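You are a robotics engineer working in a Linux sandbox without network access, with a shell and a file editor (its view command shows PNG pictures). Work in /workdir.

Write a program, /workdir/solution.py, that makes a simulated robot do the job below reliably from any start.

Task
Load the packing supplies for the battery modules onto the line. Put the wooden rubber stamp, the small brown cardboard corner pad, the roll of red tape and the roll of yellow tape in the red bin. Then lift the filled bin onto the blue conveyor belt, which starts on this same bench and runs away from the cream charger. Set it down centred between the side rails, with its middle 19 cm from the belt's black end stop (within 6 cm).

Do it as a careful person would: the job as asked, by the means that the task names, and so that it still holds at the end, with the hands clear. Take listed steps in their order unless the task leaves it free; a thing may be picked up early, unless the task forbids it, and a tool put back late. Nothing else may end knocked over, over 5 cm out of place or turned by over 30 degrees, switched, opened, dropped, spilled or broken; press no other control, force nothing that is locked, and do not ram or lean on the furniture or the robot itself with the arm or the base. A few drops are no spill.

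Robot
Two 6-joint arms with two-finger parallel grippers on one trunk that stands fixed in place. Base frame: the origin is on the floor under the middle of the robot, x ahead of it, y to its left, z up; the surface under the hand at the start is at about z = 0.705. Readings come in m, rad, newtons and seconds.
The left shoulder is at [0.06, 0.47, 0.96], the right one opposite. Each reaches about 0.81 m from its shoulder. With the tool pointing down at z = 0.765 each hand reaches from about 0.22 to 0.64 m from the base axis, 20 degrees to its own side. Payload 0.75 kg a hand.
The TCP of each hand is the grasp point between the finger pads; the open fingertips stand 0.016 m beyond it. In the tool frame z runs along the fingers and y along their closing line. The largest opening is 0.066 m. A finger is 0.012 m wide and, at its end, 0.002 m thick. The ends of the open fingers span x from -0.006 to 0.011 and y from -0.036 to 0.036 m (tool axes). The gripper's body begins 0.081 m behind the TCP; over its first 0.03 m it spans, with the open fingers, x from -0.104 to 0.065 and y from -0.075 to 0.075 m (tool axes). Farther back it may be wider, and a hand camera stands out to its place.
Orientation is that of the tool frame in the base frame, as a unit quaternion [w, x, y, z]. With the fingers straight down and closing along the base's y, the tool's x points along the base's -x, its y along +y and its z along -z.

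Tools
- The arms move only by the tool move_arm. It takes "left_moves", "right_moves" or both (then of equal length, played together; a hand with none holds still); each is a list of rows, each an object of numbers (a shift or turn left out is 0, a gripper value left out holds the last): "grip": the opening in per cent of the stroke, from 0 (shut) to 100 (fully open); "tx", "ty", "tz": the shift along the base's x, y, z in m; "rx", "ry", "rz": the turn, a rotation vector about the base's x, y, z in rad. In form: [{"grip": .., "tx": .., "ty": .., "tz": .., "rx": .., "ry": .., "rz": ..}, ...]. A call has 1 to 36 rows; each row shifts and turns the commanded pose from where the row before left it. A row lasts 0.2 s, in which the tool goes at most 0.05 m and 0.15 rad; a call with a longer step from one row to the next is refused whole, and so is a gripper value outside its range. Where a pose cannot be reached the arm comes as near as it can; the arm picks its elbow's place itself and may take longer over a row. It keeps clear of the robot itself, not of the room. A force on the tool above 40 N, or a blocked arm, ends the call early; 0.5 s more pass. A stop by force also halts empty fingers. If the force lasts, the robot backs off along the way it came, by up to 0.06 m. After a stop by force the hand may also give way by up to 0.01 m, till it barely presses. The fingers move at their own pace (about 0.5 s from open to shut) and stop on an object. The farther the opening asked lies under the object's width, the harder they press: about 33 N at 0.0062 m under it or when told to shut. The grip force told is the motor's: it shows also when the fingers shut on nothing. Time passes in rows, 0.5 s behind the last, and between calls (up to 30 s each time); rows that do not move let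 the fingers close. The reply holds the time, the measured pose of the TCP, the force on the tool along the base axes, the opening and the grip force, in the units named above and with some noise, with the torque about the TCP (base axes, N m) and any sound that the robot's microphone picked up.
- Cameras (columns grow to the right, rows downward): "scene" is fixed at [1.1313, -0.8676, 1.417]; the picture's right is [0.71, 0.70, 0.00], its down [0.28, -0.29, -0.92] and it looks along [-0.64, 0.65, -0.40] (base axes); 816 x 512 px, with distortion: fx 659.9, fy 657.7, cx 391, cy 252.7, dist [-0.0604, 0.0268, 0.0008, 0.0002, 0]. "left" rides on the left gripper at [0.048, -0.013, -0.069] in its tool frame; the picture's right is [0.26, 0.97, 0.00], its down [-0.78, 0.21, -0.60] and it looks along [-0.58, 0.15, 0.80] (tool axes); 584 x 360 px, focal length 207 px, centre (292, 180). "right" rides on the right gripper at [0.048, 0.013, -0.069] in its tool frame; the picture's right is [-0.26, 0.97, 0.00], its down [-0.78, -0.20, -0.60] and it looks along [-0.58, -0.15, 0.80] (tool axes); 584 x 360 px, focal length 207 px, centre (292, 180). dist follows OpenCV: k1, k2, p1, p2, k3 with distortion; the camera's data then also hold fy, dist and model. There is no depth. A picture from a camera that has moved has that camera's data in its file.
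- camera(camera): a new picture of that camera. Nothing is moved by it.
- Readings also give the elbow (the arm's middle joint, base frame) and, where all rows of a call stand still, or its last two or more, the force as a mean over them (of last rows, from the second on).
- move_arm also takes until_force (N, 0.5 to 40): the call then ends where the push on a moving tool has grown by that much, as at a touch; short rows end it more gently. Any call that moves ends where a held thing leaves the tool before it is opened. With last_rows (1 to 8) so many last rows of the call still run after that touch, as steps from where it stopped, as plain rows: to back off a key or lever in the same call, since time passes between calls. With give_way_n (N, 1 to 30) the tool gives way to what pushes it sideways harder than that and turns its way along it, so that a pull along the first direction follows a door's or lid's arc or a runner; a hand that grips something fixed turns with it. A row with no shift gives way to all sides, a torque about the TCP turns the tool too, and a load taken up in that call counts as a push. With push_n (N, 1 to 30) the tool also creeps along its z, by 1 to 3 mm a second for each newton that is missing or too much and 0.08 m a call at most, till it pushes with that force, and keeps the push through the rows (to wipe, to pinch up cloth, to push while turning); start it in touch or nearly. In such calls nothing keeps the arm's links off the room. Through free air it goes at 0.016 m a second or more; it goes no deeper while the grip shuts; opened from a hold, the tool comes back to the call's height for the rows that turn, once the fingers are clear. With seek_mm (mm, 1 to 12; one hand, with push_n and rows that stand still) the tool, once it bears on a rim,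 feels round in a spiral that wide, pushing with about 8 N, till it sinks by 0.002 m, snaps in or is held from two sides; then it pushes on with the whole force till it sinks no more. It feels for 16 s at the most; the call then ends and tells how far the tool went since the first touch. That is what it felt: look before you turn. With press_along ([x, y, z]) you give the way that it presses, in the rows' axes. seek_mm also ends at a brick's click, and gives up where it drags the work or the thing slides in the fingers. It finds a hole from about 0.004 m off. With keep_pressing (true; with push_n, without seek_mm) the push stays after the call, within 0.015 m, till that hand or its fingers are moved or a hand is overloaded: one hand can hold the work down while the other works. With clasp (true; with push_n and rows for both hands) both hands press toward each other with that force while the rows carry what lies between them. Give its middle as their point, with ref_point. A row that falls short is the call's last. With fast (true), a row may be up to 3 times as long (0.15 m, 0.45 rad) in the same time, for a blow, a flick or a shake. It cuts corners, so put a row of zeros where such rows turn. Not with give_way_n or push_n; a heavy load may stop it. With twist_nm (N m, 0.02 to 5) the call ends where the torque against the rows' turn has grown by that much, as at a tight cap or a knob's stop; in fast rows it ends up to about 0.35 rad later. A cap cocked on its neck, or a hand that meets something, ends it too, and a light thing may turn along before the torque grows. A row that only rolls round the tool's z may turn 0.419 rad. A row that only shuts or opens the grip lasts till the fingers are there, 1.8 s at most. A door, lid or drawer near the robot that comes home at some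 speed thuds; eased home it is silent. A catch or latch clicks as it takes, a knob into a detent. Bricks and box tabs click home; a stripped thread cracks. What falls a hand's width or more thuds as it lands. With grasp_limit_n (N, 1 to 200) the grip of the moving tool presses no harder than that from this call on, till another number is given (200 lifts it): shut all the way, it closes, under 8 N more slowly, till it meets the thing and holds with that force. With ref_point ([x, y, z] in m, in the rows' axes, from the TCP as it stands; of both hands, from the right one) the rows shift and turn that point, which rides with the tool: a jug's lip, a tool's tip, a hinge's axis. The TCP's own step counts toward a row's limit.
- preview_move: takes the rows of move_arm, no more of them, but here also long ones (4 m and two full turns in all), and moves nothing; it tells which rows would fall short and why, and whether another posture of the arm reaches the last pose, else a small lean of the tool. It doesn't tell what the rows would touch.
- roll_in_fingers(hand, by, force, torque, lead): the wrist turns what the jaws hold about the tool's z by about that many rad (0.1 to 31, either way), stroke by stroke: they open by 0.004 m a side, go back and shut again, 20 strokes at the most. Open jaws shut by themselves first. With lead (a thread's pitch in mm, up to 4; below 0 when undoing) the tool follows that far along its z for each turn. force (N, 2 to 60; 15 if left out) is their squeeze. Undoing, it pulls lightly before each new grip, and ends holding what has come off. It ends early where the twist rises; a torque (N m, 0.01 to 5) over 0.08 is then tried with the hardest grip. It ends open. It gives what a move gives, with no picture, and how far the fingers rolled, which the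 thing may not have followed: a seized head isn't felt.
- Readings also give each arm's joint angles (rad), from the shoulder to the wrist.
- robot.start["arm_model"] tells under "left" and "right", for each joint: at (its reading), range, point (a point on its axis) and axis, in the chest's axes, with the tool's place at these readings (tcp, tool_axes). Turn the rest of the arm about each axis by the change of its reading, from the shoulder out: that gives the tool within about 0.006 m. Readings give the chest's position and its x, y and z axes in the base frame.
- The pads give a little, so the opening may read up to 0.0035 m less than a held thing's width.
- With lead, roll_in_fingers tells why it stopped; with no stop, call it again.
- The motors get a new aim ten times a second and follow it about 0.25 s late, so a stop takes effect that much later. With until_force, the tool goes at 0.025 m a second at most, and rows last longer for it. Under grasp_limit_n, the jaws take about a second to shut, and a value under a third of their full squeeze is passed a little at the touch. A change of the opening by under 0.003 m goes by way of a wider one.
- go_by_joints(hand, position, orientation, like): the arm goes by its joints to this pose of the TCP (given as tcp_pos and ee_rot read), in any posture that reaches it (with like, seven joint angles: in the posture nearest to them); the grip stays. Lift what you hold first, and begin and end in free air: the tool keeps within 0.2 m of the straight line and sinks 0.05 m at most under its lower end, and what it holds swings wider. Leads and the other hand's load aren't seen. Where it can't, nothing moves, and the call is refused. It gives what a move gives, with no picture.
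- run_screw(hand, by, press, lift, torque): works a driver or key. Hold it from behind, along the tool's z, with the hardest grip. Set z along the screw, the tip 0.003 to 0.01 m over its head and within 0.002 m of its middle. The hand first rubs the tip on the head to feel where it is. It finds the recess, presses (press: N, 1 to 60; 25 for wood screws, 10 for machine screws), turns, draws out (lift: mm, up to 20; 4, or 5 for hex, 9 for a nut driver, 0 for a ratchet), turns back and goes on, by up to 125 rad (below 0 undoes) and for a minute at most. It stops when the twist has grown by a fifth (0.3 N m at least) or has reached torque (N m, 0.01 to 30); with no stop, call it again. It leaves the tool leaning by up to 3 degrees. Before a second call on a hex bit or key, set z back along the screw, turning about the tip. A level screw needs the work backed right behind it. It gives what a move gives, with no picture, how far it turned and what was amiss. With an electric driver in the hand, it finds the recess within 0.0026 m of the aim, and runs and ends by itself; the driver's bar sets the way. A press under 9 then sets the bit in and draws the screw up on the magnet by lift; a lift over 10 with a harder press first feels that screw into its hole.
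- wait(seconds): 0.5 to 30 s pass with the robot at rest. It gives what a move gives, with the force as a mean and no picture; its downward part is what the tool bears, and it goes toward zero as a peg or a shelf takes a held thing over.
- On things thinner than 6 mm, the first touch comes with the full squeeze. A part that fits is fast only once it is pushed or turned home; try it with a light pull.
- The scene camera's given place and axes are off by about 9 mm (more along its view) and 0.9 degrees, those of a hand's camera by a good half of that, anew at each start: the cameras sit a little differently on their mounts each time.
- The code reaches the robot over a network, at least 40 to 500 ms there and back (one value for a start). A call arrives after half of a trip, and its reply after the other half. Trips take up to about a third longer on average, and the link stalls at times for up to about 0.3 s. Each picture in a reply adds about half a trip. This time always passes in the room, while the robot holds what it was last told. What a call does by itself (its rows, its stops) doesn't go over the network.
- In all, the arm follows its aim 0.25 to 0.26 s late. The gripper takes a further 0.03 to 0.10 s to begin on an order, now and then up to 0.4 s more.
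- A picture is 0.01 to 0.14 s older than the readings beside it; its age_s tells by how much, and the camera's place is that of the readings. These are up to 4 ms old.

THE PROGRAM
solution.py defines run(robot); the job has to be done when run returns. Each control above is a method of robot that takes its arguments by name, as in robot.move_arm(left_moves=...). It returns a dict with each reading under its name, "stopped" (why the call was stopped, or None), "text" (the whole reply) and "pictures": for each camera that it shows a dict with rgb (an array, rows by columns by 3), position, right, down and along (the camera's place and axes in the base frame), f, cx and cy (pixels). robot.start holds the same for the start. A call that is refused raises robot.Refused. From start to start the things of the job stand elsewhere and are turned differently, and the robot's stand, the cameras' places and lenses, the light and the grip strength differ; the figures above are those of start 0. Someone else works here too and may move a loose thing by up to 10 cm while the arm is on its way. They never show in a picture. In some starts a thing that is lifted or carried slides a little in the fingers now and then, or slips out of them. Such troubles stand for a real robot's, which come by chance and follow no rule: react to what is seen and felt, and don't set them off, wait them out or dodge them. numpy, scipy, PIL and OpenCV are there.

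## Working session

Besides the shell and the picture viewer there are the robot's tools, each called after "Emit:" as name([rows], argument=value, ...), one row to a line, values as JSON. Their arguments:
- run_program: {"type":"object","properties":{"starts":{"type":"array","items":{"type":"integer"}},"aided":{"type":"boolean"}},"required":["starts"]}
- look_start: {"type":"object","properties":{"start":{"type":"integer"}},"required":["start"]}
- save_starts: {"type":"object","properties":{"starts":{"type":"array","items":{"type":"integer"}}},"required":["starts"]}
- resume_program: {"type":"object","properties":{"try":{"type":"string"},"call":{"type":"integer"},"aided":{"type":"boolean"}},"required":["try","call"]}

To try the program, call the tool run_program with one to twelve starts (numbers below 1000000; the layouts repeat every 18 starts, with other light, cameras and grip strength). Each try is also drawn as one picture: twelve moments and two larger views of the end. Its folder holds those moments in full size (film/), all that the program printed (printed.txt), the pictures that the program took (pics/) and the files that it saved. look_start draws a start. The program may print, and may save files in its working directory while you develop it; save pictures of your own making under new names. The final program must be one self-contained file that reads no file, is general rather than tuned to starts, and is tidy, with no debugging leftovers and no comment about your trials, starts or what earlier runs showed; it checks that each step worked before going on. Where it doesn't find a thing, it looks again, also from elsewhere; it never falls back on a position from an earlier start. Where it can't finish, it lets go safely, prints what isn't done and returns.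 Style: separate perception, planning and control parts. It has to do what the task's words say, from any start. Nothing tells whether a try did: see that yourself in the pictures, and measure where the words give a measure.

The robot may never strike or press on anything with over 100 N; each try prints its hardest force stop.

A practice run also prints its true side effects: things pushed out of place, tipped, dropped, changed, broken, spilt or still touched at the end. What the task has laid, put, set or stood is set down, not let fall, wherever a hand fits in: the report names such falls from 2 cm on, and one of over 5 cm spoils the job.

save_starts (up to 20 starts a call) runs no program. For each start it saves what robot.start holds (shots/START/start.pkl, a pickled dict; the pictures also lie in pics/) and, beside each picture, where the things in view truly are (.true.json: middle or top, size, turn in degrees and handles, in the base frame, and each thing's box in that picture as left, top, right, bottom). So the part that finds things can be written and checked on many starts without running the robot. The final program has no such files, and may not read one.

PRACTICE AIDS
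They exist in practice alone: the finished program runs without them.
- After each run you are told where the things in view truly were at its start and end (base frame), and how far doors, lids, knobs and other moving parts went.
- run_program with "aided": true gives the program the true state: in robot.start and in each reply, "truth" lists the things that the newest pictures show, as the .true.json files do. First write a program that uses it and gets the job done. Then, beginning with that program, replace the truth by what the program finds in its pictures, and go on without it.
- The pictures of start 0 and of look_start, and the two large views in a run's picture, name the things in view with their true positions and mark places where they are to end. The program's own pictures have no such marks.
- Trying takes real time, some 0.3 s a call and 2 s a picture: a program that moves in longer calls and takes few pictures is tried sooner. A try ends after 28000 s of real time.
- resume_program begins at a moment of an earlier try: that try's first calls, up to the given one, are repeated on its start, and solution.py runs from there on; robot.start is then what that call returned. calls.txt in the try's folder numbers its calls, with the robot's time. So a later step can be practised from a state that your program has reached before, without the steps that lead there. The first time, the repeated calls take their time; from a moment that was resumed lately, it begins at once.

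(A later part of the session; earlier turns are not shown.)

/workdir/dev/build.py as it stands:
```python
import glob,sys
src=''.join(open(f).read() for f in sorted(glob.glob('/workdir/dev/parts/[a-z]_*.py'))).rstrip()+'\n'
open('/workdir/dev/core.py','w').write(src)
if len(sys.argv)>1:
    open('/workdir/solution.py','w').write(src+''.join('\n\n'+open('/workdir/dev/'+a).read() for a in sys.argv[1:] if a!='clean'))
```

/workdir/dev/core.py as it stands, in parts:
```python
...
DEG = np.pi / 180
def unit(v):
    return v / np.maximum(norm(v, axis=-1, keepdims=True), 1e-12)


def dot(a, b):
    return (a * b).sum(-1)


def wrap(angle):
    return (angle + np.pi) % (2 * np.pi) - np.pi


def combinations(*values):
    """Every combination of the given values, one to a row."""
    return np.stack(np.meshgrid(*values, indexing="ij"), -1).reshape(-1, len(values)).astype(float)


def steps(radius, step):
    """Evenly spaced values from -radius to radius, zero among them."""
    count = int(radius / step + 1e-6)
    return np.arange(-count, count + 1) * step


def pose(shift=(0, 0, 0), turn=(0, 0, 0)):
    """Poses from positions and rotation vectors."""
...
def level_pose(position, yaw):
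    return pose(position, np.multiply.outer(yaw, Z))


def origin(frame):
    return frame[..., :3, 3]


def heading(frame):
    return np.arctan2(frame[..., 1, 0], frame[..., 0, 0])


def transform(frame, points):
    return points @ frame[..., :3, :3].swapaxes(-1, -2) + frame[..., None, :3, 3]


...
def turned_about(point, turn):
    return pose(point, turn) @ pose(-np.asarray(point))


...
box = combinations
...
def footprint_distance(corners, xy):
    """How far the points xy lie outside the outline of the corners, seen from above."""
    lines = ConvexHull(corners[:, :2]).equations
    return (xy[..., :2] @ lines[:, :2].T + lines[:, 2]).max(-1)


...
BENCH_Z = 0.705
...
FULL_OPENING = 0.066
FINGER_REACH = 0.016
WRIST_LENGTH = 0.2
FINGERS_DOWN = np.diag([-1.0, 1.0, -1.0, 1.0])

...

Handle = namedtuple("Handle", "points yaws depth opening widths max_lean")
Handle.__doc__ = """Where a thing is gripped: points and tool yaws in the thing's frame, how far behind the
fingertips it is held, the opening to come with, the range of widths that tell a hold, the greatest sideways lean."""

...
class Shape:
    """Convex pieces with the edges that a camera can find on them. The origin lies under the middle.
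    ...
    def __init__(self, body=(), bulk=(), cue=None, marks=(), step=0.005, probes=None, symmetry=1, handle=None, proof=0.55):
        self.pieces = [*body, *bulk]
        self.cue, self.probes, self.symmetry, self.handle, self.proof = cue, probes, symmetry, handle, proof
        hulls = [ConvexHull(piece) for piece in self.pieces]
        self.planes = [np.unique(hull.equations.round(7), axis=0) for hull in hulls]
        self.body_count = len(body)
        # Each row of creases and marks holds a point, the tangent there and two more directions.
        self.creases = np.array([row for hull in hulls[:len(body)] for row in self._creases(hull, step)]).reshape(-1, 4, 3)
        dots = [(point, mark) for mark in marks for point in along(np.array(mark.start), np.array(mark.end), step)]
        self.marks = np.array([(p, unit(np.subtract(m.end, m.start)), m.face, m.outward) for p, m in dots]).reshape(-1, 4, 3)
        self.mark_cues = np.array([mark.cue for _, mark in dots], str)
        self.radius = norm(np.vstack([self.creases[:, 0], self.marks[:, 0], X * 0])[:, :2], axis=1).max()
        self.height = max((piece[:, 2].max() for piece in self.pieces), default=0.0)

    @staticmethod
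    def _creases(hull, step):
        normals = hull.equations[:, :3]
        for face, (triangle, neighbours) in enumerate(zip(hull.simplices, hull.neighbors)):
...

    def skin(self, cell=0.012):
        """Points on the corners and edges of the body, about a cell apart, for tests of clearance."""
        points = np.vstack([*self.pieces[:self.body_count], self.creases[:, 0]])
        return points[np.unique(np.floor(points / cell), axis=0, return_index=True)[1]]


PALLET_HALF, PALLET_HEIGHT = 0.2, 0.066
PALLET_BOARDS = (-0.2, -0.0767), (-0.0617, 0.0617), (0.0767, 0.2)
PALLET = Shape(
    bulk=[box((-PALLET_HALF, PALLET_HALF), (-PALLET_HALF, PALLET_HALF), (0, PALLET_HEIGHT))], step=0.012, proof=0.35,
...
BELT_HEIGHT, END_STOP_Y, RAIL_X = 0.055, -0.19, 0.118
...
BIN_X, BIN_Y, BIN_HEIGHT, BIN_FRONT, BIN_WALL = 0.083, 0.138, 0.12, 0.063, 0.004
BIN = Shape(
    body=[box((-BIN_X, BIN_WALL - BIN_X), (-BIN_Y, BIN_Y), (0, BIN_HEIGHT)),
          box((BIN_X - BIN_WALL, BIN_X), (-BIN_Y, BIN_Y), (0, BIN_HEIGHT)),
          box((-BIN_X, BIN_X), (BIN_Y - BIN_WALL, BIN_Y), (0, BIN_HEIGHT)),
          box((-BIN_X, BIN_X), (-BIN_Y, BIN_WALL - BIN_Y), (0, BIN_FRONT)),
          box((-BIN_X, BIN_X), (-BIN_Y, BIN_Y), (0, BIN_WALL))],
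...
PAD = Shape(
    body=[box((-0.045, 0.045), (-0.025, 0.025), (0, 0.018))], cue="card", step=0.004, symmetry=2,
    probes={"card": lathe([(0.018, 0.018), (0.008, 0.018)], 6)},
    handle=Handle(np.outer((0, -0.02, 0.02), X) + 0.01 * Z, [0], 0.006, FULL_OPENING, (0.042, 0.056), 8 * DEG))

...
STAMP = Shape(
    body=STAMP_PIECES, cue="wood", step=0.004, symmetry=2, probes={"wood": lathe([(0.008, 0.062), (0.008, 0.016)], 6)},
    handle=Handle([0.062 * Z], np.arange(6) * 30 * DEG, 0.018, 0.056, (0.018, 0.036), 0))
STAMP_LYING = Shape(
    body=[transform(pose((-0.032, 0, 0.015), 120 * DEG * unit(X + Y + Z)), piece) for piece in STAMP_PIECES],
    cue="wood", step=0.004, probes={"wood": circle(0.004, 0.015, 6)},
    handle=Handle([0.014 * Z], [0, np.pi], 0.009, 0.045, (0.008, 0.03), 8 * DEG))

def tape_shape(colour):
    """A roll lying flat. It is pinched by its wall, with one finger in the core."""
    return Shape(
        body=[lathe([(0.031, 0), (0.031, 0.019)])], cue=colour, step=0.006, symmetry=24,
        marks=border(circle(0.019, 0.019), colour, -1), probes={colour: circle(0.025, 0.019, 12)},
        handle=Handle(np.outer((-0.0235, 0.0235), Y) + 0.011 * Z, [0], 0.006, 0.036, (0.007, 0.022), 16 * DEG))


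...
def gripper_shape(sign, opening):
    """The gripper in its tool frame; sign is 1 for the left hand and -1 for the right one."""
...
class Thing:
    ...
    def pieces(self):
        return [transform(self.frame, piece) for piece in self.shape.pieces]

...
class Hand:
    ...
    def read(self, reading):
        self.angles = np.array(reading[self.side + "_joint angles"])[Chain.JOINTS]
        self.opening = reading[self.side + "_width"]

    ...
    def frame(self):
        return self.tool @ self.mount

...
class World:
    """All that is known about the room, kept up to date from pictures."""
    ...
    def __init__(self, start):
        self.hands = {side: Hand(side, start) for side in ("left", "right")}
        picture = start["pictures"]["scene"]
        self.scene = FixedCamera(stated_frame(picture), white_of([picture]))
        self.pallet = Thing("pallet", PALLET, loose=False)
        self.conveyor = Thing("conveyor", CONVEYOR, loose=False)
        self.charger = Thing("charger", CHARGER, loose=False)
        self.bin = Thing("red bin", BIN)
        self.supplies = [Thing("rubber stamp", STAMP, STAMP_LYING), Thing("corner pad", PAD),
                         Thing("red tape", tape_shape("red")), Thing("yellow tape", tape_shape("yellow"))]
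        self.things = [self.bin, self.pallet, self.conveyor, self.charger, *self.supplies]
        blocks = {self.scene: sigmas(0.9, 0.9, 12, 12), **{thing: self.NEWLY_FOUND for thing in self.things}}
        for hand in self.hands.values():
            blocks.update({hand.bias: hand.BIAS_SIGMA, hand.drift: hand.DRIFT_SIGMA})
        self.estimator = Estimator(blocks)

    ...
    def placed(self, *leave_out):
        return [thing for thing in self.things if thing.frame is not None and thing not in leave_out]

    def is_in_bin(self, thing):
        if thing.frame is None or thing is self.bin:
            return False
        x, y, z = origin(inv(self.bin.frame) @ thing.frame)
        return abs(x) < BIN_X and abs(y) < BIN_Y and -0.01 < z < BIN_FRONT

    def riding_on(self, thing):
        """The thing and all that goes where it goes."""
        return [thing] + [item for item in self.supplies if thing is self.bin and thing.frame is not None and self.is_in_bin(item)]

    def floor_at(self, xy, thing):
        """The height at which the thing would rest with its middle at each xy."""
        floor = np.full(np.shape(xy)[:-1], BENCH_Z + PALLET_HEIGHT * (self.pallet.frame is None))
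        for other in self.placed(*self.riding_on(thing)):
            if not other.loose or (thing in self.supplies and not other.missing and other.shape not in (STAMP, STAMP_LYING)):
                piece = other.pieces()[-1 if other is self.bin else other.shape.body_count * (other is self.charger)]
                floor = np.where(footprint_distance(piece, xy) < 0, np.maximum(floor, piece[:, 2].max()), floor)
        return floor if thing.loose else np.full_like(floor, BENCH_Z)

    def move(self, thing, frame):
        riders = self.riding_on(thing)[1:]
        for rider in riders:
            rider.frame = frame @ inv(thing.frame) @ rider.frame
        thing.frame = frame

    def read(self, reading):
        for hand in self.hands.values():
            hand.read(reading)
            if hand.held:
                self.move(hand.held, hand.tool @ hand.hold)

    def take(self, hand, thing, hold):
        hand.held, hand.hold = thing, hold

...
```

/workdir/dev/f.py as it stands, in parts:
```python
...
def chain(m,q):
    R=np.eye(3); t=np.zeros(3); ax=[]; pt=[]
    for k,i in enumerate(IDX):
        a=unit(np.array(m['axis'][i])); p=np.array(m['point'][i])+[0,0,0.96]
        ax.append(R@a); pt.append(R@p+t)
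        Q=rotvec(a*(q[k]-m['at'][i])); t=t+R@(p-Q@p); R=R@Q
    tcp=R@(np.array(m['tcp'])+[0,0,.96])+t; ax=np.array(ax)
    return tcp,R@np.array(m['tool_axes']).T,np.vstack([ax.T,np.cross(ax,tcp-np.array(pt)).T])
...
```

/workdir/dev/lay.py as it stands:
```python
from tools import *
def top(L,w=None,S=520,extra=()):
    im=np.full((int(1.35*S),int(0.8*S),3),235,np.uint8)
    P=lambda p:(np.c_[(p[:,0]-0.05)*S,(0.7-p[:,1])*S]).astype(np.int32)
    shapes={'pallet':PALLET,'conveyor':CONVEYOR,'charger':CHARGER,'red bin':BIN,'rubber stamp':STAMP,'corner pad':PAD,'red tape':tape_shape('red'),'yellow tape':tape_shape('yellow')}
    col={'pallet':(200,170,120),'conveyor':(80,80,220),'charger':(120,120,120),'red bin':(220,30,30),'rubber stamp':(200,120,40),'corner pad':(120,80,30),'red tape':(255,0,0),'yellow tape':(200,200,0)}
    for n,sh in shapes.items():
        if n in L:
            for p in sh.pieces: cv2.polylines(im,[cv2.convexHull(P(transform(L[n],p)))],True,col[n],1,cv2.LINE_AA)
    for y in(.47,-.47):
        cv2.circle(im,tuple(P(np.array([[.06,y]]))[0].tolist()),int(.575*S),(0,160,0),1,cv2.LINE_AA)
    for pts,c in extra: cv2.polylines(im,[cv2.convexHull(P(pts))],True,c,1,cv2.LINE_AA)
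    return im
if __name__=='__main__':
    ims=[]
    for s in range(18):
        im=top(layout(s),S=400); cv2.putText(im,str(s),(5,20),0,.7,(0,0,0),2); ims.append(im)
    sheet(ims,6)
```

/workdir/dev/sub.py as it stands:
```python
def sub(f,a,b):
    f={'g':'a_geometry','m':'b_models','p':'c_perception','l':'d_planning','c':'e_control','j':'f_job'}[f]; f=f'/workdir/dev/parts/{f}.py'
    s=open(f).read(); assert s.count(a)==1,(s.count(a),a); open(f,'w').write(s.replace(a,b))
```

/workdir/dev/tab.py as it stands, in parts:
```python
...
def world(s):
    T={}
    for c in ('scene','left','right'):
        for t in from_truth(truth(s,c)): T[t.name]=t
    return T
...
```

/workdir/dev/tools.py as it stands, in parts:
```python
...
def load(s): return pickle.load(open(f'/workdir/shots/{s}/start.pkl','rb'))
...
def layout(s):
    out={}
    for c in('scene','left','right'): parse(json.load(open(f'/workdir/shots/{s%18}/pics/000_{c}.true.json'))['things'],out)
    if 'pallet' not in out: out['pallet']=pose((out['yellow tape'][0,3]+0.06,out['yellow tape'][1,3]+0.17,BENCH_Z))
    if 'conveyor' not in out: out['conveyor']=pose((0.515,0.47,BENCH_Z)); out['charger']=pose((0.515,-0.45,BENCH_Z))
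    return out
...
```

```bash
cd /workdir/dev; cat > parts/d_planning.py <<'E'

# ======================================================================================
# Planning
# ======================================================================================

YAW_COUNT = 24
YAWS = np.arange(YAW_COUNT) * 2 * np.pi / YAW_COUNT
HANDOVER_COST = 3.0
WANTED_GAP = 0.014
TRAVEL_GAP = 0.025

# Where the bin is filled, in the pallet's frame, and where each supply goes best in it: along the base's x and y from its middle.
LOADING_PLACE = (-0.075, 0.115, PALLET_HEIGHT)
PACKING = {"rubber stamp": (-0.105, -0.045), "corner pad": (0.055, 0.0), "red tape": (-0.075, 0.04), "yellow tape": (-0.02, -0.03)}

Plan = namedtuple("Plan", "hand grip cost")
Plan.__doc__ = "Which hand takes a thing, and the tool's pose in the thing's frame."


def tool_pose(settings):
    """Tool poses from x, y, z, yaw, sideways lean, and tilt about the closing line."""
    settings = np.asarray(settings, float)
    turn = Rotation.from_euler("ZXY", settings[..., 3:].reshape(-1, 3)).as_rotvec()
    return pose(settings[..., :3], turn.reshape(settings[..., 3:].shape)) @ FINGERS_DOWN


def posture(hand, tools):
    """The wrist's distance from the shoulder, its bend, the forearm's roll and the tool's spin."""
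    pointing, closing = tools[..., :3, 2], tools[..., :3, 1]
    reach = origin(tools) - WRIST_LENGTH * pointing - hand.chain.shoulder
    distance, sideways = norm(reach, axis=-1), unit(np.cross(Z, reach))
    stretch = np.minimum(distance / ARM_LENGTH, 1)[..., None]
    forearm = unit(reach) * stretch + np.cross(sideways, unit(reach)) * np.sqrt(1 - stretch ** 2)
    hinge = unit(np.cross(forearm, pointing))
    bend, roll = np.arccos(np.clip([dot(forearm, pointing), dot(hinge, sideways)], -1, 1))
    return distance, bend, roll, np.arctan2(dot(np.cross(closing, hinge), pointing), dot(hinge, closing))


def settings_of(hand, tool):
    """The inverse of tool_pose, with the yaw counted the way that the wrist can turn."""
    yaw, lean, tilt = Rotation.from_matrix((tool @ FINGERS_DOWN)[:3, :3]).as_euler("ZXY")
    reach = origin(tool) - hand.chain.shoulder
    rough_yaw = np.arctan2(reach[1], reach[0]) + posture(hand, tool)[3]
    return np.r_[origin(tool), rough_yaw + wrap(yaw - rough_yaw), lean, tilt]


def excess(value, start, scale):
    """A cost that begins at start, is 1 a scale farther, and has no end beyond one scale and a half."""
    over = np.maximum((value - start) / scale, 0)
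    return np.where(over > 1.5, np.inf, over ** 2)


def strain(hand, tools, with_spin=True):
    """How near the arm is to its limits."""
    distance, bend, roll, spin = posture(hand, tools)
    cost = (excess(distance, 0.545, 0.02) + excess(bend, 27 * DEG, -10 * DEG) + excess(bend, 105 * DEG, 10 * DEG)
            + excess(roll, 60 * DEG, 25 * DEG))
    return cost + excess(abs(spin), 140 * DEG, 15 * DEG) + 0.05 * spin ** 2 if with_spin else cost


def within_reach(hand, tools):
    """The poses, tilted about the TCP by the least that lets the arm reach them."""
    tilts = np.array(sorted(steps(40 * DEG, DEG), key=abs))
    position = origin(tools)[:, None]
    tilted = turned_about(position, unit(np.cross(Z, position - hand.chain.shoulder)) * tilts[:, None]) @ tools[:, None]
    return tilted[np.arange(len(tools)), np.isfinite(strain(hand, tilted, with_spin=False)).argmax(1)]


def crowding(gap, wanted=WANTED_GAP):
    return 4 * excess(gap, wanted, -(wanted + 0.0025) / 1.5)


class Room:
    """The free distance from any point to what stands about. Each piece counts from its top down to the bench."""
    LOW, HIGH, CELL, CAP = np.array([0.1, -0.72, BENCH_Z]), np.array([0.95, 0.82, 0.96]), 0.003, 0.04

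    def __init__(self, world, *leave_out):
        axes = [np.arange(low, high, self.CELL) for low, high in zip(self.LOW, self.HIGH)]
        self.field = np.empty([len(axis) for axis in axes], np.float16)
        self.field[:] = np.minimum(axes[2] - BENCH_Z, self.CAP)
        for piece in [ROBOT_BASE] + [piece for thing in world.placed(*leave_out) for piece in thing.pieces()]:
            low, high = (np.clip((bound - self.LOW) / self.CELL, 0, None).astype(int)
                         for bound in (piece.min(0) - self.CAP, piece.max(0) + self.CAP + self.CELL))
            part = slice(low[0], high[0]), slice(low[1], high[1]), slice(0, high[2])
            xs, ys, zs = (axis[cut] for axis, cut in zip(axes, part))
            beside = footprint_distance(piece, np.stack(np.meshgrid(xs, ys, indexing="ij"), -1))[..., None]
            above = zs - piece[:, 2].max()
            self.field[part] = np.minimum(self.field[part], np.where(above > 0, np.hypot(np.maximum(beside, 0), above), beside))

    def clearance(self, frames, points, floor=-np.inf):
        """The least free distance of the points at each of the frames; a floor under them does not count."""
        floor = np.broadcast_to(floor, frames.shape[:-2]).reshape(-1, 1)
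        flat, gaps = frames.reshape(-1, 4, 4), [np.empty(0)]
        for i in range(0, len(flat), 2000):
            moved = transform(flat[i:i + 2000], points)
            moved[..., 2] = np.maximum(moved[..., 2], floor[i:i + 2000] + WANTED_GAP)
            cells = ((moved - self.LOW) / self.CELL + 0.5).astype(int)
            gaps.append(self.field.ravel()[np.ravel_multi_index(np.moveaxis(cells, -1, 0), self.field.shape, mode="clip")].min(1))
        return np.concatenate(gaps).reshape(frames.shape[:-2])


def handling(hand, room, frames, grips, opening):
    """The cost of having the open hand at each grip on a thing that stands at each of the frames."""
    skin, costs = gripper_shape(hand.sign, opening).skin, [np.empty((0, len(grips)))]
    flat = frames.reshape(-1, 4, 4)
    for i in range(0, len(flat), 200):
        tools = flat[i:i + 200, None] @ grips
        cost = strain(hand, tools)
        able = np.isfinite(cost)
        cost[able] += crowding(room.clearance(tools[able], skin, flat[i + able.nonzero()[0], 2, 3]))
        costs.append(cost)
    return np.vstack(costs).reshape(frames.shape[:-2] + (len(grips),))


# ---- The supplies

def grips_on(shape):
    """The tool poses, in a supply's frame, at which it may be taken, and how awkward each is."""
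    handle = shape.handle
    point, yaw, lean, tilt, shift = combinations(
        range(len(handle.points)), handle.yaws, steps(handle.max_lean, 8 * DEG), steps(40 * DEG, 10 * DEG), steps(handle.slack, 0.0045)).T
    points = np.array(handle.points)[point.astype(int)]
    lift = np.outer(0.35 * handle.opening * abs(np.sin(lean)), Z)
    grips = tool_pose(np.c_[points + lift, yaw, lean, tilt]) @ pose(np.outer(shift, Y) - (PAD_MIDDLE_X, 0, FINGER_REACH - handle.depth))
    return grips, (tilt / (30 * DEG)) ** 2 + (lean / (9 * DEG)) ** 2 + (shift / 0.004) ** 2 + (points[:, 0] / 0.025) ** 2


def resting_poses(room, item, frame, places):
    """The item at the places in that frame, at every yaw, with the cost of its own crowding; hopeless places are left out."""
    frames = frame @ level_pose(places[:, None], YAWS)
    cost = crowding(room.clearance(frames, item.shape.skin, frames[..., 2, 3]))
    useful = np.isfinite(cost).any(1)
    return frames[useful], cost[useful]


def slots_in_bin(world, room, item):
    """Poses for the item on the bin's floor, or at a higher cost on a flat thing in it."""
    places = combinations(steps(0.06, 0.012), steps(0.12, 0.012), [BIN_WALL])
    piles = [origin(inv(world.bin.frame) @ other.frame) + other.shape.height * Z for other in world.riding_on(world.bin)[1:]
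             if other is not item and other.shape.is_flat]
    frames, cost = resting_poses(room, item, world.bin.frame, np.vstack([places, *piles]))
    offset = origin(frames) - origin(world.bin.frame)
    cost += norm(offset[..., :2] - PACKING[item.name], axis=-1) / 0.03 + 4 * (offset[..., 2] > 2 * BIN_WALL)
    return frames[np.isfinite(cost)], cost[np.isfinite(cost)]


def handover_spots(world, room, item):
    """Poses for the item on the pallet's boards where both hands may reach it, by place and yaw."""
    places = combinations(np.add.outer(np.mean(PALLET_BOARDS, axis=1), steps(0.03, 0.015)).ravel(), steps(0.16, 0.02), [PALLET_HEIGHT])
    positions = transform(world.pallet.frame, places)
    usable = footprint_distance(np.vstack(world.bin.pieces()), positions) > 0.03
    for hand in world.hands.values():
        usable &= norm((positions - hand.chain.shoulder)[:, :2], axis=1) < 0.71
    return resting_poses(room, item, world.pallet.frame, places[usable])


def destinations(world, room, item):
    """Every pose to set the item down at, with the cost of all that follows from there."""
    shape = item.shape
    grips, awkwardness = grips_on(shape)
    slots, slot_costs = slots_in_bin(world, room, item)
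    spots, spot_costs = handover_spots(world, room, item)
    onward = np.full(spot_costs.shape, np.inf)
    for hand in world.hands.values():
        finish = awkwardness + (handling(hand, room, slots, grips, shape.handle.opening) + slot_costs[:, None]).min(0, initial=np.inf)
        able = np.isfinite(finish)
        onward = np.minimum(onward, (handling(hand, room, spots, grips[able], shape.handle.opening) + finish[able]).min(-1, initial=np.inf))
    onward = np.tile(onward.reshape(-1, shape.symmetry, YAW_COUNT // shape.symmetry).min(1), shape.symmetry)
    frames, costs = np.vstack([slots, spots.reshape(-1, 4, 4)]), np.r_[slot_costs, (spot_costs + onward).ravel() + HANDOVER_COST]
    return frames[np.isfinite(costs)], costs[np.isfinite(costs)]


def plan_pick(world, item):
    """The hand and the grip that bring the item into the bin most easily, directly or by a handover spot."""
    room, shape = Room(world, item), item.shape
    grips, awkwardness = grips_on(shape)
    frames, costs = destinations(world, room, item)
    turns = level_pose((0, 0, 0), YAWS[::YAW_COUNT // shape.symmetry])
    plans = []
    for hand in world.hands.values():
        total = handling(hand, room, item.frame @ turns, grips, shape.handle.opening) + awkwardness
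        able = np.isfinite(total).any(0)
        total[:, able] += (handling(hand, room, frames, grips[able], shape.handle.opening) + costs[:, None]).min(0, initial=np.inf)
        turn, grip = np.unravel_index(total.argmin(), total.shape)
        plans.append(Plan(hand, turns[turn] @ grips[grip], total.min()))
    return min(plans, key=lambda plan: plan.cost)


def plan_place(world, hand):
    """The best pose to set down what the hand holds, or None."""
    item = hand.held
    room = Room(world, item)
    frames, costs = destinations(world, room, item)
    costs = costs + handling(hand, room, frames, inv(hand.hold)[None], item.shape.handle.opening)[:, 0]
    return frames[costs.argmin()] if np.isfinite(costs).any() else None


# ---- Ways through the air

def between(*stations, pace=0.02):
    """Rows of settings from station to station, at most a pace apart in place and four paces in angle."""
    legs = [np.linspace(a, b, 2 + int(max(norm(b[:3] - a[:3]), norm(b[3:] - a[3:]) / 4) / pace))[1:] for a, b in zip(stations, stations[1:])]
    return np.vstack(legs)


def straight_way(hand, goal, pace):
    return within_reach(hand, tool_pose(between(settings_of(hand, hand.tool), settings_of(hand, goal), pace=pace)))


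def way_over(world, hand, goal):
    """Up, across at the least height that is clear for the hand and its load, and down to the goal."""
    room, skin = Room(world, hand.held), gripper_shape(hand.sign, FULL_OPENING).skin
    if hand.held:
        skin = np.vstack([skin, transform(hand.hold, hand.held.shape.skin)])
    start, end = settings_of(hand, hand.tool), settings_of(hand, goal)
    for height in min(start[2], end[2]) + np.arange(0, 0.35, 0.01):
        first, last = (np.r_[station[:2], max(height, station[2]), station[3:]] for station in (start, end))
        if room.clearance(within_reach(hand, tool_pose(between(first, first, last, pace=0.01))), skin).min() > TRAVEL_GAP:
            break
    return within_reach(hand, tool_pose(between(start, first, last, end)))


# ---- The bin

def bin_goals(world):
    """Where the bin is to stand next: on the pallet while it is filled, then on the belt. Either end may lead."""
    if all(world.is_in_bin(item) for item in world.supplies):
        return world.conveyor.frame @ level_pose(BELT_HEIGHT * Z, np.array([0, np.pi]))
    return world.pallet.frame @ level_pose(LOADING_PLACE, np.array([-np.pi, np.pi]) / 2)


def bin_grips():
    """Grips on the long walls. They lean outward, as the wall gives way under the load by that much."""
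    side, flip, offset, tilt = combinations((-1, 1), (-1, 1), steps(0.02, 0.02), steps(21 * DEG, 7 * DEG)).T
    position = np.c_[side * (BIN_X - BIN_WALL / 2), offset, np.full(len(side), BIN_HEIGHT - BIN_GRIP_DEPTH)]
    return tool_pose(np.c_[position, flip * np.pi / 2, side * flip * BIN_SAG, tilt]), (tilt / (18 * DEG)) ** 2 + (offset / 0.02) ** 2


def plan_carry(world, hand, grips, grip_costs):
    """The best of the grips for bringing the bin to one of its goals, the bin's poses on the way, and the cost."""
    room = Room(world, *world.riding_on(world.bin))
    position = origin(world.bin.frame)
    start, floor = np.r_[position, heading(world.bin.frame)], world.floor_at(position[:2], world.bin)
    aside_x, aside_y, turned, lift = combinations(steps(0.12, 0.03), steps(0.16, 0.04), (0, 0.5, 0.8, 1), (0.025, 0.04, 0.07, 0.11)).T
    options = []
    for goal in bin_goals(world):
        end = np.r_[origin(goal), start[3] + wrap(heading(goal) - start[3])]
        stations = np.tile([start, (start + end) / 2, end], (len(lift), 1, 1))
        stations[:, 1] += np.c_[aside_x, aside_y, 0 * lift, (turned - 0.5) * (end[3] - start[3])]
        stations[..., 2] = max(floor, end[2]) + lift[:, None]
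        samples = np.vstack([np.linspace(stations[:, i], stations[:, i + 1], 12) for i in (0, 1)])
        crowded = crowding(room.clearance(level_pose(samples[..., :3], samples[..., 3]), BIN.skin), TRAVEL_GAP)
        length = norm(np.diff(stations * (1, 1, 1, 0.1), axis=1), axis=-1).sum(1)
        costs = (crowded.max(0) + crowded.mean(0) + lift / 0.025 + length / 0.1)[:, None] + grip_costs
        costs += handling(hand, room, goal, grips, BIN_OPENING)
        for station in stations.swapaxes(0, 1):
            costs += strain(hand, level_pose(station[:, :3], station[:, 3])[:, None] @ grips) / 2
        for way, grip in zip(*np.unravel_index(np.argsort(costs, axis=None)[:min(400, np.isfinite(costs).sum())], costs.shape)):
            rows = between(start, *stations[way], end, pace=0.012)
            frames = level_pose(rows[:, :3], rows[:, 3])
            if np.isfinite(strain(hand, frames @ grips[grip])).all():
                options.append((grips[grip], frames, costs[way, grip]))
                break
    return min(options, key=lambda option: option[2], default=(None, None, np.inf))


def plan_bin_grip(world):
    grips, awkwardness = bin_grips()
    room, plans = Room(world, world.bin), []
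    for hand in world.hands.values():
        costs = awkwardness + handling(hand, room, world.bin.frame, grips, BIN_OPENING)
        able = np.isfinite(costs)
        grip, _, cost = plan_carry(world, hand, grips[able], costs[able])
        plans.append(Plan(hand, grip, cost))
    return min(plans, key=lambda plan: plan.cost)

E
python - <<'E'
from sub import sub
sub('m','WRIST_LENGTH = 0.2\n','PAD_MIDDLE_X = 0.0033\nWRIST_LENGTH, ARM_LENGTH = 0.2, 0.606\nROBOT_BASE = box((-0.2, 0.165), (-0.7, 0.7), (0, 0.83))\n')
sub('m','"points yaws depth opening widths max_lean")','"points yaws depth opening widths max_lean slack")')
sub('m','''the range of widths that tell a hold, the greatest sideways lean."""''','''the range of widths that tell a hold, the greatest sideways lean,
and how far the open hand may stand off to one side."""''')
sub('m','''        self.height = max((piece[:, 2].max() for piece in self.pieces), default=0.0)
''','''        self.height = max((piece[:, 2].max() for piece in self.pieces), default=0.0)
        self.is_flat = self.height < 0.025
        points = np.vstack([np.empty((0, 3)), *body, self.creases[:, 0]])
        self.skin = points[np.unique(np.floor(points / 0.012), axis=0, return_index=True)[1]]
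''')
s=open('parts/b_models.py').read(); a=s.index('\n    def skin('); b=s.index('\n\nPALLET_HALF'); open('parts/b_models.py','w').write(s[:a]+s[b:])
sub('m','(0.042, 0.056), 8 * DEG))','(0.042, 0.056), 8 * DEG, 0.0045))')
sub('m','(0.018, 0.036), 0))','(0.018, 0.036), 0, 0))')
sub('m','(0.008, 0.03), 8 * DEG))','(0.008, 0.03), 8 * DEG, 0))')
sub('m','(0.007, 0.022), 16 * DEG))','(0.007, 0.022), 16 * DEG, 0))')
sub('m','BIN = Shape(','BIN_OPENING, BIN_GRIP_DEPTH, BIN_SAG = 0.034, 0.035, 5 * DEG\nBIN = Shape(')
sub('p','not other.missing and other.shape not in (STAMP, STAMP_LYING))','not other.missing and (other is self.bin or other.shape.is_flat))')
E
cat > t4.py <<'E'
from tools import *
from lay import top
def tw(s):
    st=load(s); L=layout(s); w=World(st)
    for t in w.things: t.frame=L[t.name].copy(); t.missing=False
    return w
def desc(w,h,T,room,op,floor):
    p=posture(h,T); e=settings_of(h,T)
    return '(%.2f,%.2f) yaw%4.0f lean%3.0f tilt%3.0f d%.3f bend%3.0f roll%3.0f spin%4.0f gap%3.0f'%(*e[:2],*(e[3:]/DEG),p[0],*(np.array(p[1:])/DEG),1e3*room.clearance(T,gripper_shape(h.sign,op).skin,floor))
def sim(s):
    w=tw(s); t0=time.time(); print('== layout',s)
    def carry():
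        p=plan_bin_grip(w)
        if p.grip is None: print('  NO BIN PLAN'); return False
        g,fr,c=plan_carry(w,p.hand,p.grip[None],np.zeros(1)); room=Room(w,*w.riding_on(w.bin))
        gaps=room.clearance(fr,BIN.skin); k=abs(fr[:,2,3]-fr[:,2,3].max())<1e-6
        print('  bin %s %.1f'%(p.hand.side[0],p.cost),desc(w,p.hand,w.bin.frame@g,Room(w,w.bin),BIN_OPENING,0),'| lift %.3f gap %.0f turn %.0f dmax %.3f'%(fr[:,2,3].max()-.771,gaps[k].min()*1e3,wrap(heading(fr[-1])-heading(fr[0]))/DEG,posture(p.hand,fr@g)[0].max()),origin(g).round(3).tolist())
        w.move(w.bin,fr[-1]); return True
    carry()
    for it in w.supplies:
        for leg in range(3):
            p=plan_pick(w,it)
            if not np.isfinite(p.cost): print('  NO PLAN',it.name); break
            room=Room(w,it); op=it.shape.handle.opening; a=desc(w,p.hand,it.frame@p.grip,room,op,it.frame[2,3])
            w.take(p.hand,it,inv(p.grip)); F=plan_place(w,p.hand); p.hand.held=None; it.frame=F
            print('  %-6s %s %4.1f'%(it.name[:6],p.hand.side[0],p.cost),a,'->',desc(w,p.hand,F@p.grip,room,op,F[2,3]),((origin(F)-origin(w.bin.frame))*1e3).round() if w.is_in_bin(it) else '')
            if w.is_in_bin(it): break
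    im=top({t.name:t.frame for t in w.things},S=400)
    carry(); print('  %.0fs'%(time.time()-t0),flush=True); return im
if __name__=='__main__':
    for s in map(int,sys.argv[1:]): sim(s)
E
export OMP_NUM_THREADS=1; python build.py; python -c "
from core import *
print([len(s.skin) for s in (BIN,PAD,STAMP,tape_shape('red'),gripper_shape(1,0.066))])"; python t4.py 0 15
```

```text
[180, 48, 72, 40, 299]
== layout 0
  bin l 3.8 (0.48,0.16) yaw -41 lean -5 tilt  0 d0.533 bend 72 roll  5 spin  -8 gap 40 | lift 0.040 gap 17 turn 41 dmax 0.541 [-0.081, 0.0, 0.085]
  rubber l  2.3 (0.33,-0.12) yaw -60 lean -0 tilt-30 d0.551 bend 41 roll  5 spin   9 gap 40 -> (0.32,0.12) yaw -90 lean  0 tilt-30 d0.370 bend 31 roll 44 spin -81 gap 13 [-84. -36.   4.]
  corner r 11.9 (0.46,-0.21) yaw   9 lean  8 tilt  0 d0.471 bend 45 roll 11 spin -13 gap -1 -> (0.32,-0.04) yaw  75 lean  8 tilt  0 d0.512 bend 64 roll  8 spin  22 gap 15 
  corner l  0.6 (0.31,-0.04) yaw-105 lean  0 tilt-10 d0.546 bend 60 roll  8 spin -47 gap 15 -> (0.46,0.14) yaw -60 lean  0 tilt-10 d0.483 bend 47 roll  5 spin -25 gap 14 [ 48. -12.   4.]
  red ta r  4.3 (0.28,-0.35) yaw  98 lean  0 tilt 10 d0.268 bend 24 roll 22 spin  42 gap 15 -> (0.29,-0.03) yaw 135 lean  0 tilt 10 d0.507 bend 64 roll 10 spin  64 gap 15 
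  red ta l  1.0 (0.29,-0.02) yaw -90 lean  0 tilt  0 d0.545 bend 67 roll  0 spin -25 gap 15 -> (0.35,0.19) yaw  90 lean  0 tilt  0 d0.399 bend 46 roll  0 spin 134 gap 13 [-84.  36.   4.]
  yellow r  5.8 (0.41,-0.11) yaw  45 lean  0 tilt  0 d0.501 bend 59 roll  0 spin  -1 gap 15 -> (0.32,-0.07) yaw  60 lean  0 tilt  0 d0.485 bend 57 roll  0 spin   3 gap 15 
  yellow l  2.8 (0.36,-0.07) yaw -60 lean  0 tilt-30 d0.516 bend 29 roll  1 spin   1 gap 15 -> (0.40,0.11) yaw-120 lean  0 tilt-30 d0.481 bend 57 roll 37 spin-107 gap 11 [-24. -36.   4.]
  bin l 7.1 (0.41,0.24) yaw  -0 lean -5 tilt -0 d0.420 bend 54 roll  5 spin  29 gap 40 | lift 0.040 gap 18 turn 90 dmax 0.436 [-0.081, 0.0, 0.085]
  90s
== layout 15
  bin l 6.1 (0.57,0.11) yaw   2 lean -5 tilt-21 d0.561 bend 58 roll 12 spin  46 gap 40 | lift 0.025 gap 21 turn -2 dmax 0.565 [0.081, 0.02, 0.085]
  rubber r  8.0 (0.51,-0.13) yaw  45 lean  0 tilt-20 d0.505 bend 44 roll  5 spin  12 gap 40 -> (0.50,-0.04) yaw  30 lean  0 tilt-20 d0.554 bend 53 roll  7 spin -19 gap 40 
  rubber l  4.4 (0.50,-0.04) yaw -60 lean  0 tilt-40 d0.551 bend 30 roll 17 spin -25 gap 11 -> (0.54,0.10) yaw -90 lean  0 tilt-40 d0.540 bend 55 roll 45 spin -86 gap 12 [-48. -48.   4.]
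  NO PLAN corner pad
  red ta r 11.6 (0.41,-0.27) yaw -24 lean  0 tilt-20 d0.367 bend 27 roll 42 spin -99 gap 15 -> (0.48,-0.02) yaw  45 lean  0 tilt-20 d0.545 bend 46 roll  1 spin  -2 gap 15 
  red ta l  8.0 (0.47,-0.04) yaw -75 lean  8 tilt-30 d0.559 bend 38 roll 10 spin -34 gap 15 -> (0.62,0.13) yaw -60 lean  8 tilt-30 d0.552 bend 38 roll 15 spin -43 gap  8 [ 48. -12.   4.]
  yellow r 12.9 (0.62,-0.15) yaw  30 lean  0 tilt-30 d0.541 bend 34 roll  0 spin   0 gap 15 -> (0.51,-0.06) yaw  45 lean  0 tilt-30 d0.512 bend 28 roll  3 spin   6 gap 15 
  yellow l  8.9 (0.47,-0.04) yaw -75 lean  8 tilt-30 d0.559 bend 38 roll 10 spin -34 gap 15 -> (0.62,0.13) yaw -60 lean  8 tilt-30 d0.553 bend 40 roll 14 spin -42 gap 13 [ 48. -12.  23.]
  bin l 2.0 (0.59,0.24) yaw  -0 lean -5 tilt-14 d0.537 bend 57 roll  2 spin  26 gap 40 | lift 0.025 gap 21 turn 0 dmax 0.542 [0.081, 0.0, 0.085]
  23s
```

```bash
cd /workdir/dev; export OMP_NUM_THREADS=1; (python t4.py 1 2 3 4 5 6 7 8 > o1.txt &  python t4.py 9 10 11 12 13 14 16 17 > o2.txt; wait); cat o1.txt o2.txt | grep -E "==|bin |corner r|NO|[0-9]s$" | cut -c1-170
```

```text
== layout 1
  bin l 2.6 (0.47,0.15) yaw  20 lean -5 tilt -0 d0.513 bend 64 roll  3 spin  56 gap 40 | lift 0.025 gap 18 turn -20 dmax 0.519 [-0.081, 0.0, 0.085]
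  corner r 13.0 (0.62,-0.22) yaw  21 lean -8 tilt-20 d0.545 bend 41 roll 15 spin -14 gap -1 -> (0.40,-0.00) yaw 120 lean -8 tilt-20 d0.533 bend 52 roll 21 spin  85 gap 15
  bin l 7.1 (0.50,0.24) yaw   0 lean -5 tilt -0 d0.498 bend 64 roll  5 spin  24 gap 40 | lift 0.040 gap 18 turn 90 dmax 0.508 [-0.081, 0.0, 0.085]
  56s
== layout 2
  bin l 1.7 (0.43,0.20) yaw   9 lean -5 tilt  0 d0.456 bend 57 roll  4 spin  42 gap 40 | lift 0.025 gap 21 turn -9 dmax 0.462 [0.081, 0.0, 0.085]
  corner r 15.0 (0.40,-0.30) yaw  98 lean -8 tilt 10 d0.372 bend 32 roll 24 spin  43 gap -2 -> (0.37,-0.04) yaw -60 lean -8 tilt 10 d0.544 bend 71 roll 13 spin-106 gap 15
  bin l 7.3 (0.45,0.24) yaw  -0 lean -5 tilt  0 d0.453 bend 58 roll  5 spin  27 gap 17 | lift 0.040 gap 21 turn 90 dmax 0.534 [0.081, 0.0, 0.085]
  76s
== layout 3
  bin l 2.3 (0.42,0.19) yaw  18 lean -5 tilt  0 d0.447 bend 56 roll  3 spin  53 gap 40 | lift 0.025 gap 18 turn -18 dmax 0.461 [-0.081, 0.0, 0.085]
  corner r 12.5 (0.50,-0.23) yaw  -0 lean  0 tilt-10 d0.476 bend 39 roll  8 spin -36 gap -1 -> (0.35,-0.02) yaw  90 lean  0 tilt-10 d0.506 bend 52 roll  7 spin  39 gap 15
  bin l 7.1 (0.44,0.24) yaw  -0 lean -5 tilt -0 d0.451 bend 58 roll  5 spin  27 gap 40 | lift 0.040 gap 18 turn 90 dmax 0.468 [-0.081, 0.0, 0.085]
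  76s
== layout 4
  bin l 4.6 (0.47,0.12) yaw  70 lean -5 tilt  0 d0.527 bend 66 roll  2 spin 112 gap 40 | lift 0.040 gap 18 turn -70 dmax 0.535 [-0.081, 0.0, 0.085]
  corner r 10.4 (0.43,-0.23) yaw  31 lean -8 tilt-10 d0.415 bend 30 roll 18 spin -21 gap  1 -> (0.34,-0.04) yaw  90 lean -8 tilt-10 d0.473 bend 42 roll  2 spin  32 gap 15
  bin l 7.2 (0.44,0.24) yaw  -0 lean -5 tilt -0 d0.446 bend 57 roll  5 spin  27 gap 36 | lift 0.040 gap 18 turn 90 dmax 0.465 [-0.081, 0.0, 0.085]
  83s
== layout 5
  bin l 2.9 (0.53,0.15) yaw -17 lean -5 tilt -7 d0.548 bend 66 roll  3 spin  16 gap 40 | lift 0.025 gap 18 turn 17 dmax 0.553 [-0.081, 0.0, 0.085]
  corner r  5.0 (0.65,-0.28) yaw  23 lean  0 tilt-20 d0.559 bend 43 roll  3 spin   7 gap 13 -> (0.39,-0.02) yaw 120 lean  0 tilt-20 d0.533 bend 60 roll 22 spin  84 gap 15
  bin l 7.3 (0.48,0.24) yaw   0 lean -5 tilt -0 d0.483 bend 62 roll  5 spin  25 gap 40 | lift 0.040 gap 18 turn 90 dmax 0.492 [-0.081, 0.0, 0.085]
  54s
== layout 6
  bin l 1.9 (0.42,0.18) yaw  15 lean -5 tilt  0 d0.460 bend 57 roll  4 spin  51 gap 40 | lift 0.025 gap 21 turn -15 dmax 0.466 [0.081, 0.0, 0.085]
  corner r 12.1 (0.55,-0.23) yaw 157 lean  0 tilt 10 d0.524 bend 50 roll 10 spin 121 gap -1 -> (0.37,-0.04) yaw -60 lean  0 tilt 10 d0.516 bend 58 roll 11 spin-105 gap 15
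  bin l 6.5 (0.45,0.24) yaw  -0 lean -5 tilt  0 d0.457 bend 59 roll  5 spin  26 gap 40 | lift 0.040 gap 21 turn 90 dmax 0.467 [0.081, 0.0, 0.085]
  64s
== layout 7
  bin l 2.6 (0.45,0.15) yaw -28 lean -5 tilt -0 d0.513 bend 68 roll  5 spin   8 gap 40 | lift 0.025 gap 18 turn 28 dmax 0.518 [-0.081, 0.0, 0.085]
  corner r  9.5 (0.40,-0.22) yaw 191 lean  0 tilt 10 d0.390 bend 26 roll 11 spin 144 gap  2 -> (0.30,-0.02) yaw 135 lean  0 tilt 10 d0.522 bend 66 roll 10 spin  66 gap 15
  bin l 7.7 (0.42,0.24) yaw   0 lean -5 tilt -0 d0.427 bend 55 roll  5 spin  28 gap 19 | lift 0.040 gap 18 turn 90 dmax 0.504 [-0.081, 0.0, 0.085]
  80s
== layout 8
  bin l 2.8 (0.48,0.20) yaw  -6 lean -5 tilt -0 d0.499 bend 64 roll  5 spin  23 gap 40 | lift 0.025 gap 17 turn 6 dmax 0.504 [-0.081, 0.0, 0.085]
  NO PLAN corner pad
  bin l 2.5 (0.45,0.29) yaw   0 lean -5 tilt -0 d0.435 bend 57 roll  6 spin  20 gap 17 | lift 0.025 gap 17 turn 0 dmax 0.442 [-0.081, 0.0, 0.085]
  48s
== layout 9
  bin l 3.9 (0.32,0.08) yaw -90 lean  5 tilt -7 d0.448 bend 51 roll  0 spin -34 gap 40 | lift 0.025 gap 12 turn 90 dmax 0.543 [0.081, 0.0, 0.085]
  corner r  7.0 (0.42,-0.23) yaw 180 lean  0 tilt 20 d0.383 bend 20 roll 38 spin 106 gap  7 -> (0.34,-0.05) yaw -30 lean  0 tilt 20 d0.515 bend 66 roll 21 spin -68 gap 15
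  bin l 8.8 (0.41,0.24) yaw  -0 lean -5 tilt -0 d0.427 bend 55 roll  5 spin  29 gap 29 | lift 0.070 gap 19 turn 90 dmax 0.531 [-0.081, 0.0, 0.085]
  92s
== layout 10
  bin l 2.3 (0.41,0.14) yaw  18 lean -5 tilt  0 d0.475 bend 59 roll  3 spin  58 gap 40 | lift 0.025 gap 21 turn -18 dmax 0.481 [0.081, 0.0, 0.085]
  corner r 11.9 (0.56,-0.22) yaw  17 lean  0 tilt-10 d0.528 bend 47 roll  2 spin -11 gap -1 -> (0.35,0.00) yaw  90 lean  0 tilt-10 d0.526 bend 55 roll  7 spin  37 gap 12 
  bin l 7.3 (0.45,0.24) yaw  -0 lean -5 tilt  0 d0.453 bend 58 roll  5 spin  27 gap 17 | lift 0.040 gap 21 turn 90 dmax 0.534 [0.081, 0.0, 0.085]
  73s
== layout 11
  bin l 4.7 (0.54,0.13) yaw  24 lean -5 tilt-21 d0.552 bend 62 roll 19 spin  73 gap 40 | lift 0.025 gap 18 turn -24 dmax 0.556 [-0.081, 0.0, 0.085]
  corner r 14.1 (0.55,-0.21) yaw   7 lean  8 tilt  0 d0.544 bend 58 roll  9 spin -14 gap  0 -> (0.39,-0.01) yaw -45 lean  8 tilt -0 d0.539 bend 58 roll  2 spin-100 gap 15
  bin l 7.0 (0.50,0.24) yaw   0 lean -5 tilt -0 d0.500 bend 65 roll  5 spin  24 gap 40 | lift 0.040 gap 18 turn 90 dmax 0.510 [-0.081, 0.0, 0.085]
  59s
== layout 12
  bin l 2.3 (0.47,0.20) yaw  17 lean -5 tilt -0 d0.487 bend 61 roll  4 spin  48 gap 40 | lift 0.025 gap 18 turn -17 dmax 0.493 [-0.081, 0.0, 0.085]
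  corner r 11.9 (0.54,-0.22) yaw -16 lean  0 tilt  0 d0.539 bend 59 roll  0 spin -43 gap -1 -> (0.37,-0.03) yaw 135 lean  0 tilt  0 d0.540 bend 66 roll  0 spin  81 gap 15
  bin l 7.1 (0.46,0.24) yaw  -0 lean -5 tilt -0 d0.461 bend 59 roll  5 spin  26 gap 40 | lift 0.040 gap 18 turn 90 dmax 0.472 [-0.081, 0.0, 0.085]
  64s
== layout 13
  bin l 3.4 (0.47,0.22) yaw  36 lean -5 tilt  0 d0.476 bend 59 roll  2 spin  66 gap 40 | lift 0.040 gap 17 turn -36 dmax 0.490 [-0.081, 0.0, 0.085]
  corner r  4.7 (0.56,-0.17) yaw  98 lean -8 tilt-10 d0.544 bend 49 roll  9 spin  75 gap 15 -> (0.41,0.01) yaw 105 lean -8 tilt-10 d0.550 bend 56 roll  4 spin  54 gap 15 
  bin l 7.9 (0.50,0.29) yaw   0 lean -5 tilt -0 d0.481 bend 62 roll  5 spin  18 gap 17 | lift 0.040 gap 17 turn 90 dmax 0.549 [-0.081, 0.0, 0.085]
  57s
== layout 14
  bin l 2.9 (0.39,0.12) yaw   5 lean -5 tilt -0 d0.476 bend 60 roll  4 spin  48 gap 40 | lift 0.025 gap 18 turn -5 dmax 0.482 [-0.081, 0.0, 0.085]
  corner r 11.7 (0.44,-0.23) yaw  19 lean  0 tilt  0 d0.452 bend 44 roll  0 spin -14 gap -1 -> (0.27,-0.04) yaw 120 lean  0 tilt  0 d0.479 bend 56 roll  0 spin  56 gap 15
  bin l 7.6 (0.37,0.24) yaw   0 lean -5 tilt -0 d0.393 bend 52 roll  5 spin  31 gap 24 | lift 0.040 gap 18 turn 90 dmax 0.451 [-0.081, 0.0, 0.085]
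  94s
== layout 16
  bin l 4.3 (0.55,0.14) yaw -66 lean -5 tilt-21 d0.543 bend 60 roll 19 spin -45 gap 40 | lift 0.025 gap 18 turn 66 dmax 0.548 [-0.081, 0.0, 0.085]
  corner r  7.2 (0.41,-0.22) yaw   7 lean  8 tilt-10 d0.387 bend 22 roll  7 spin -22 gap  8 -> (0.39,-0.04) yaw  90 lean  8 tilt-10 d0.536 bend 64 roll 14 spin  48 gap 15
  bin l 9.6 (0.48,0.24) yaw   0 lean -5 tilt  7 d0.507 bend 72 roll  8 spin  23 gap 40 | lift 0.070 gap 15 turn 90 dmax 0.562 [-0.081, 0.0, 0.085]
  57s
== layout 17
  bin l 5.6 (0.40,0.11) yaw  80 lean -5 tilt  0 d0.491 bend 61 roll  3 spin 129 gap 40 | lift 0.070 gap 17 turn -80 dmax 0.509 [0.081, 0.0, 0.085]
  corner r 12.1 (0.63,-0.22) yaw  31 lean -8 tilt-20 d0.550 bend 40 roll  9 spin   1 gap  2 -> (0.39,-0.00) yaw  90 lean -8 tilt-20 d0.506 bend 39 roll 10 spin  45 gap 15
  bin l 6.7 (0.48,0.24) yaw   0 lean -5 tilt  0 d0.486 bend 62 roll  5 spin  25 gap 33 | lift 0.040 gap 21 turn 90 dmax 0.502 [0.081, 0.0, 0.085]
  59s
```

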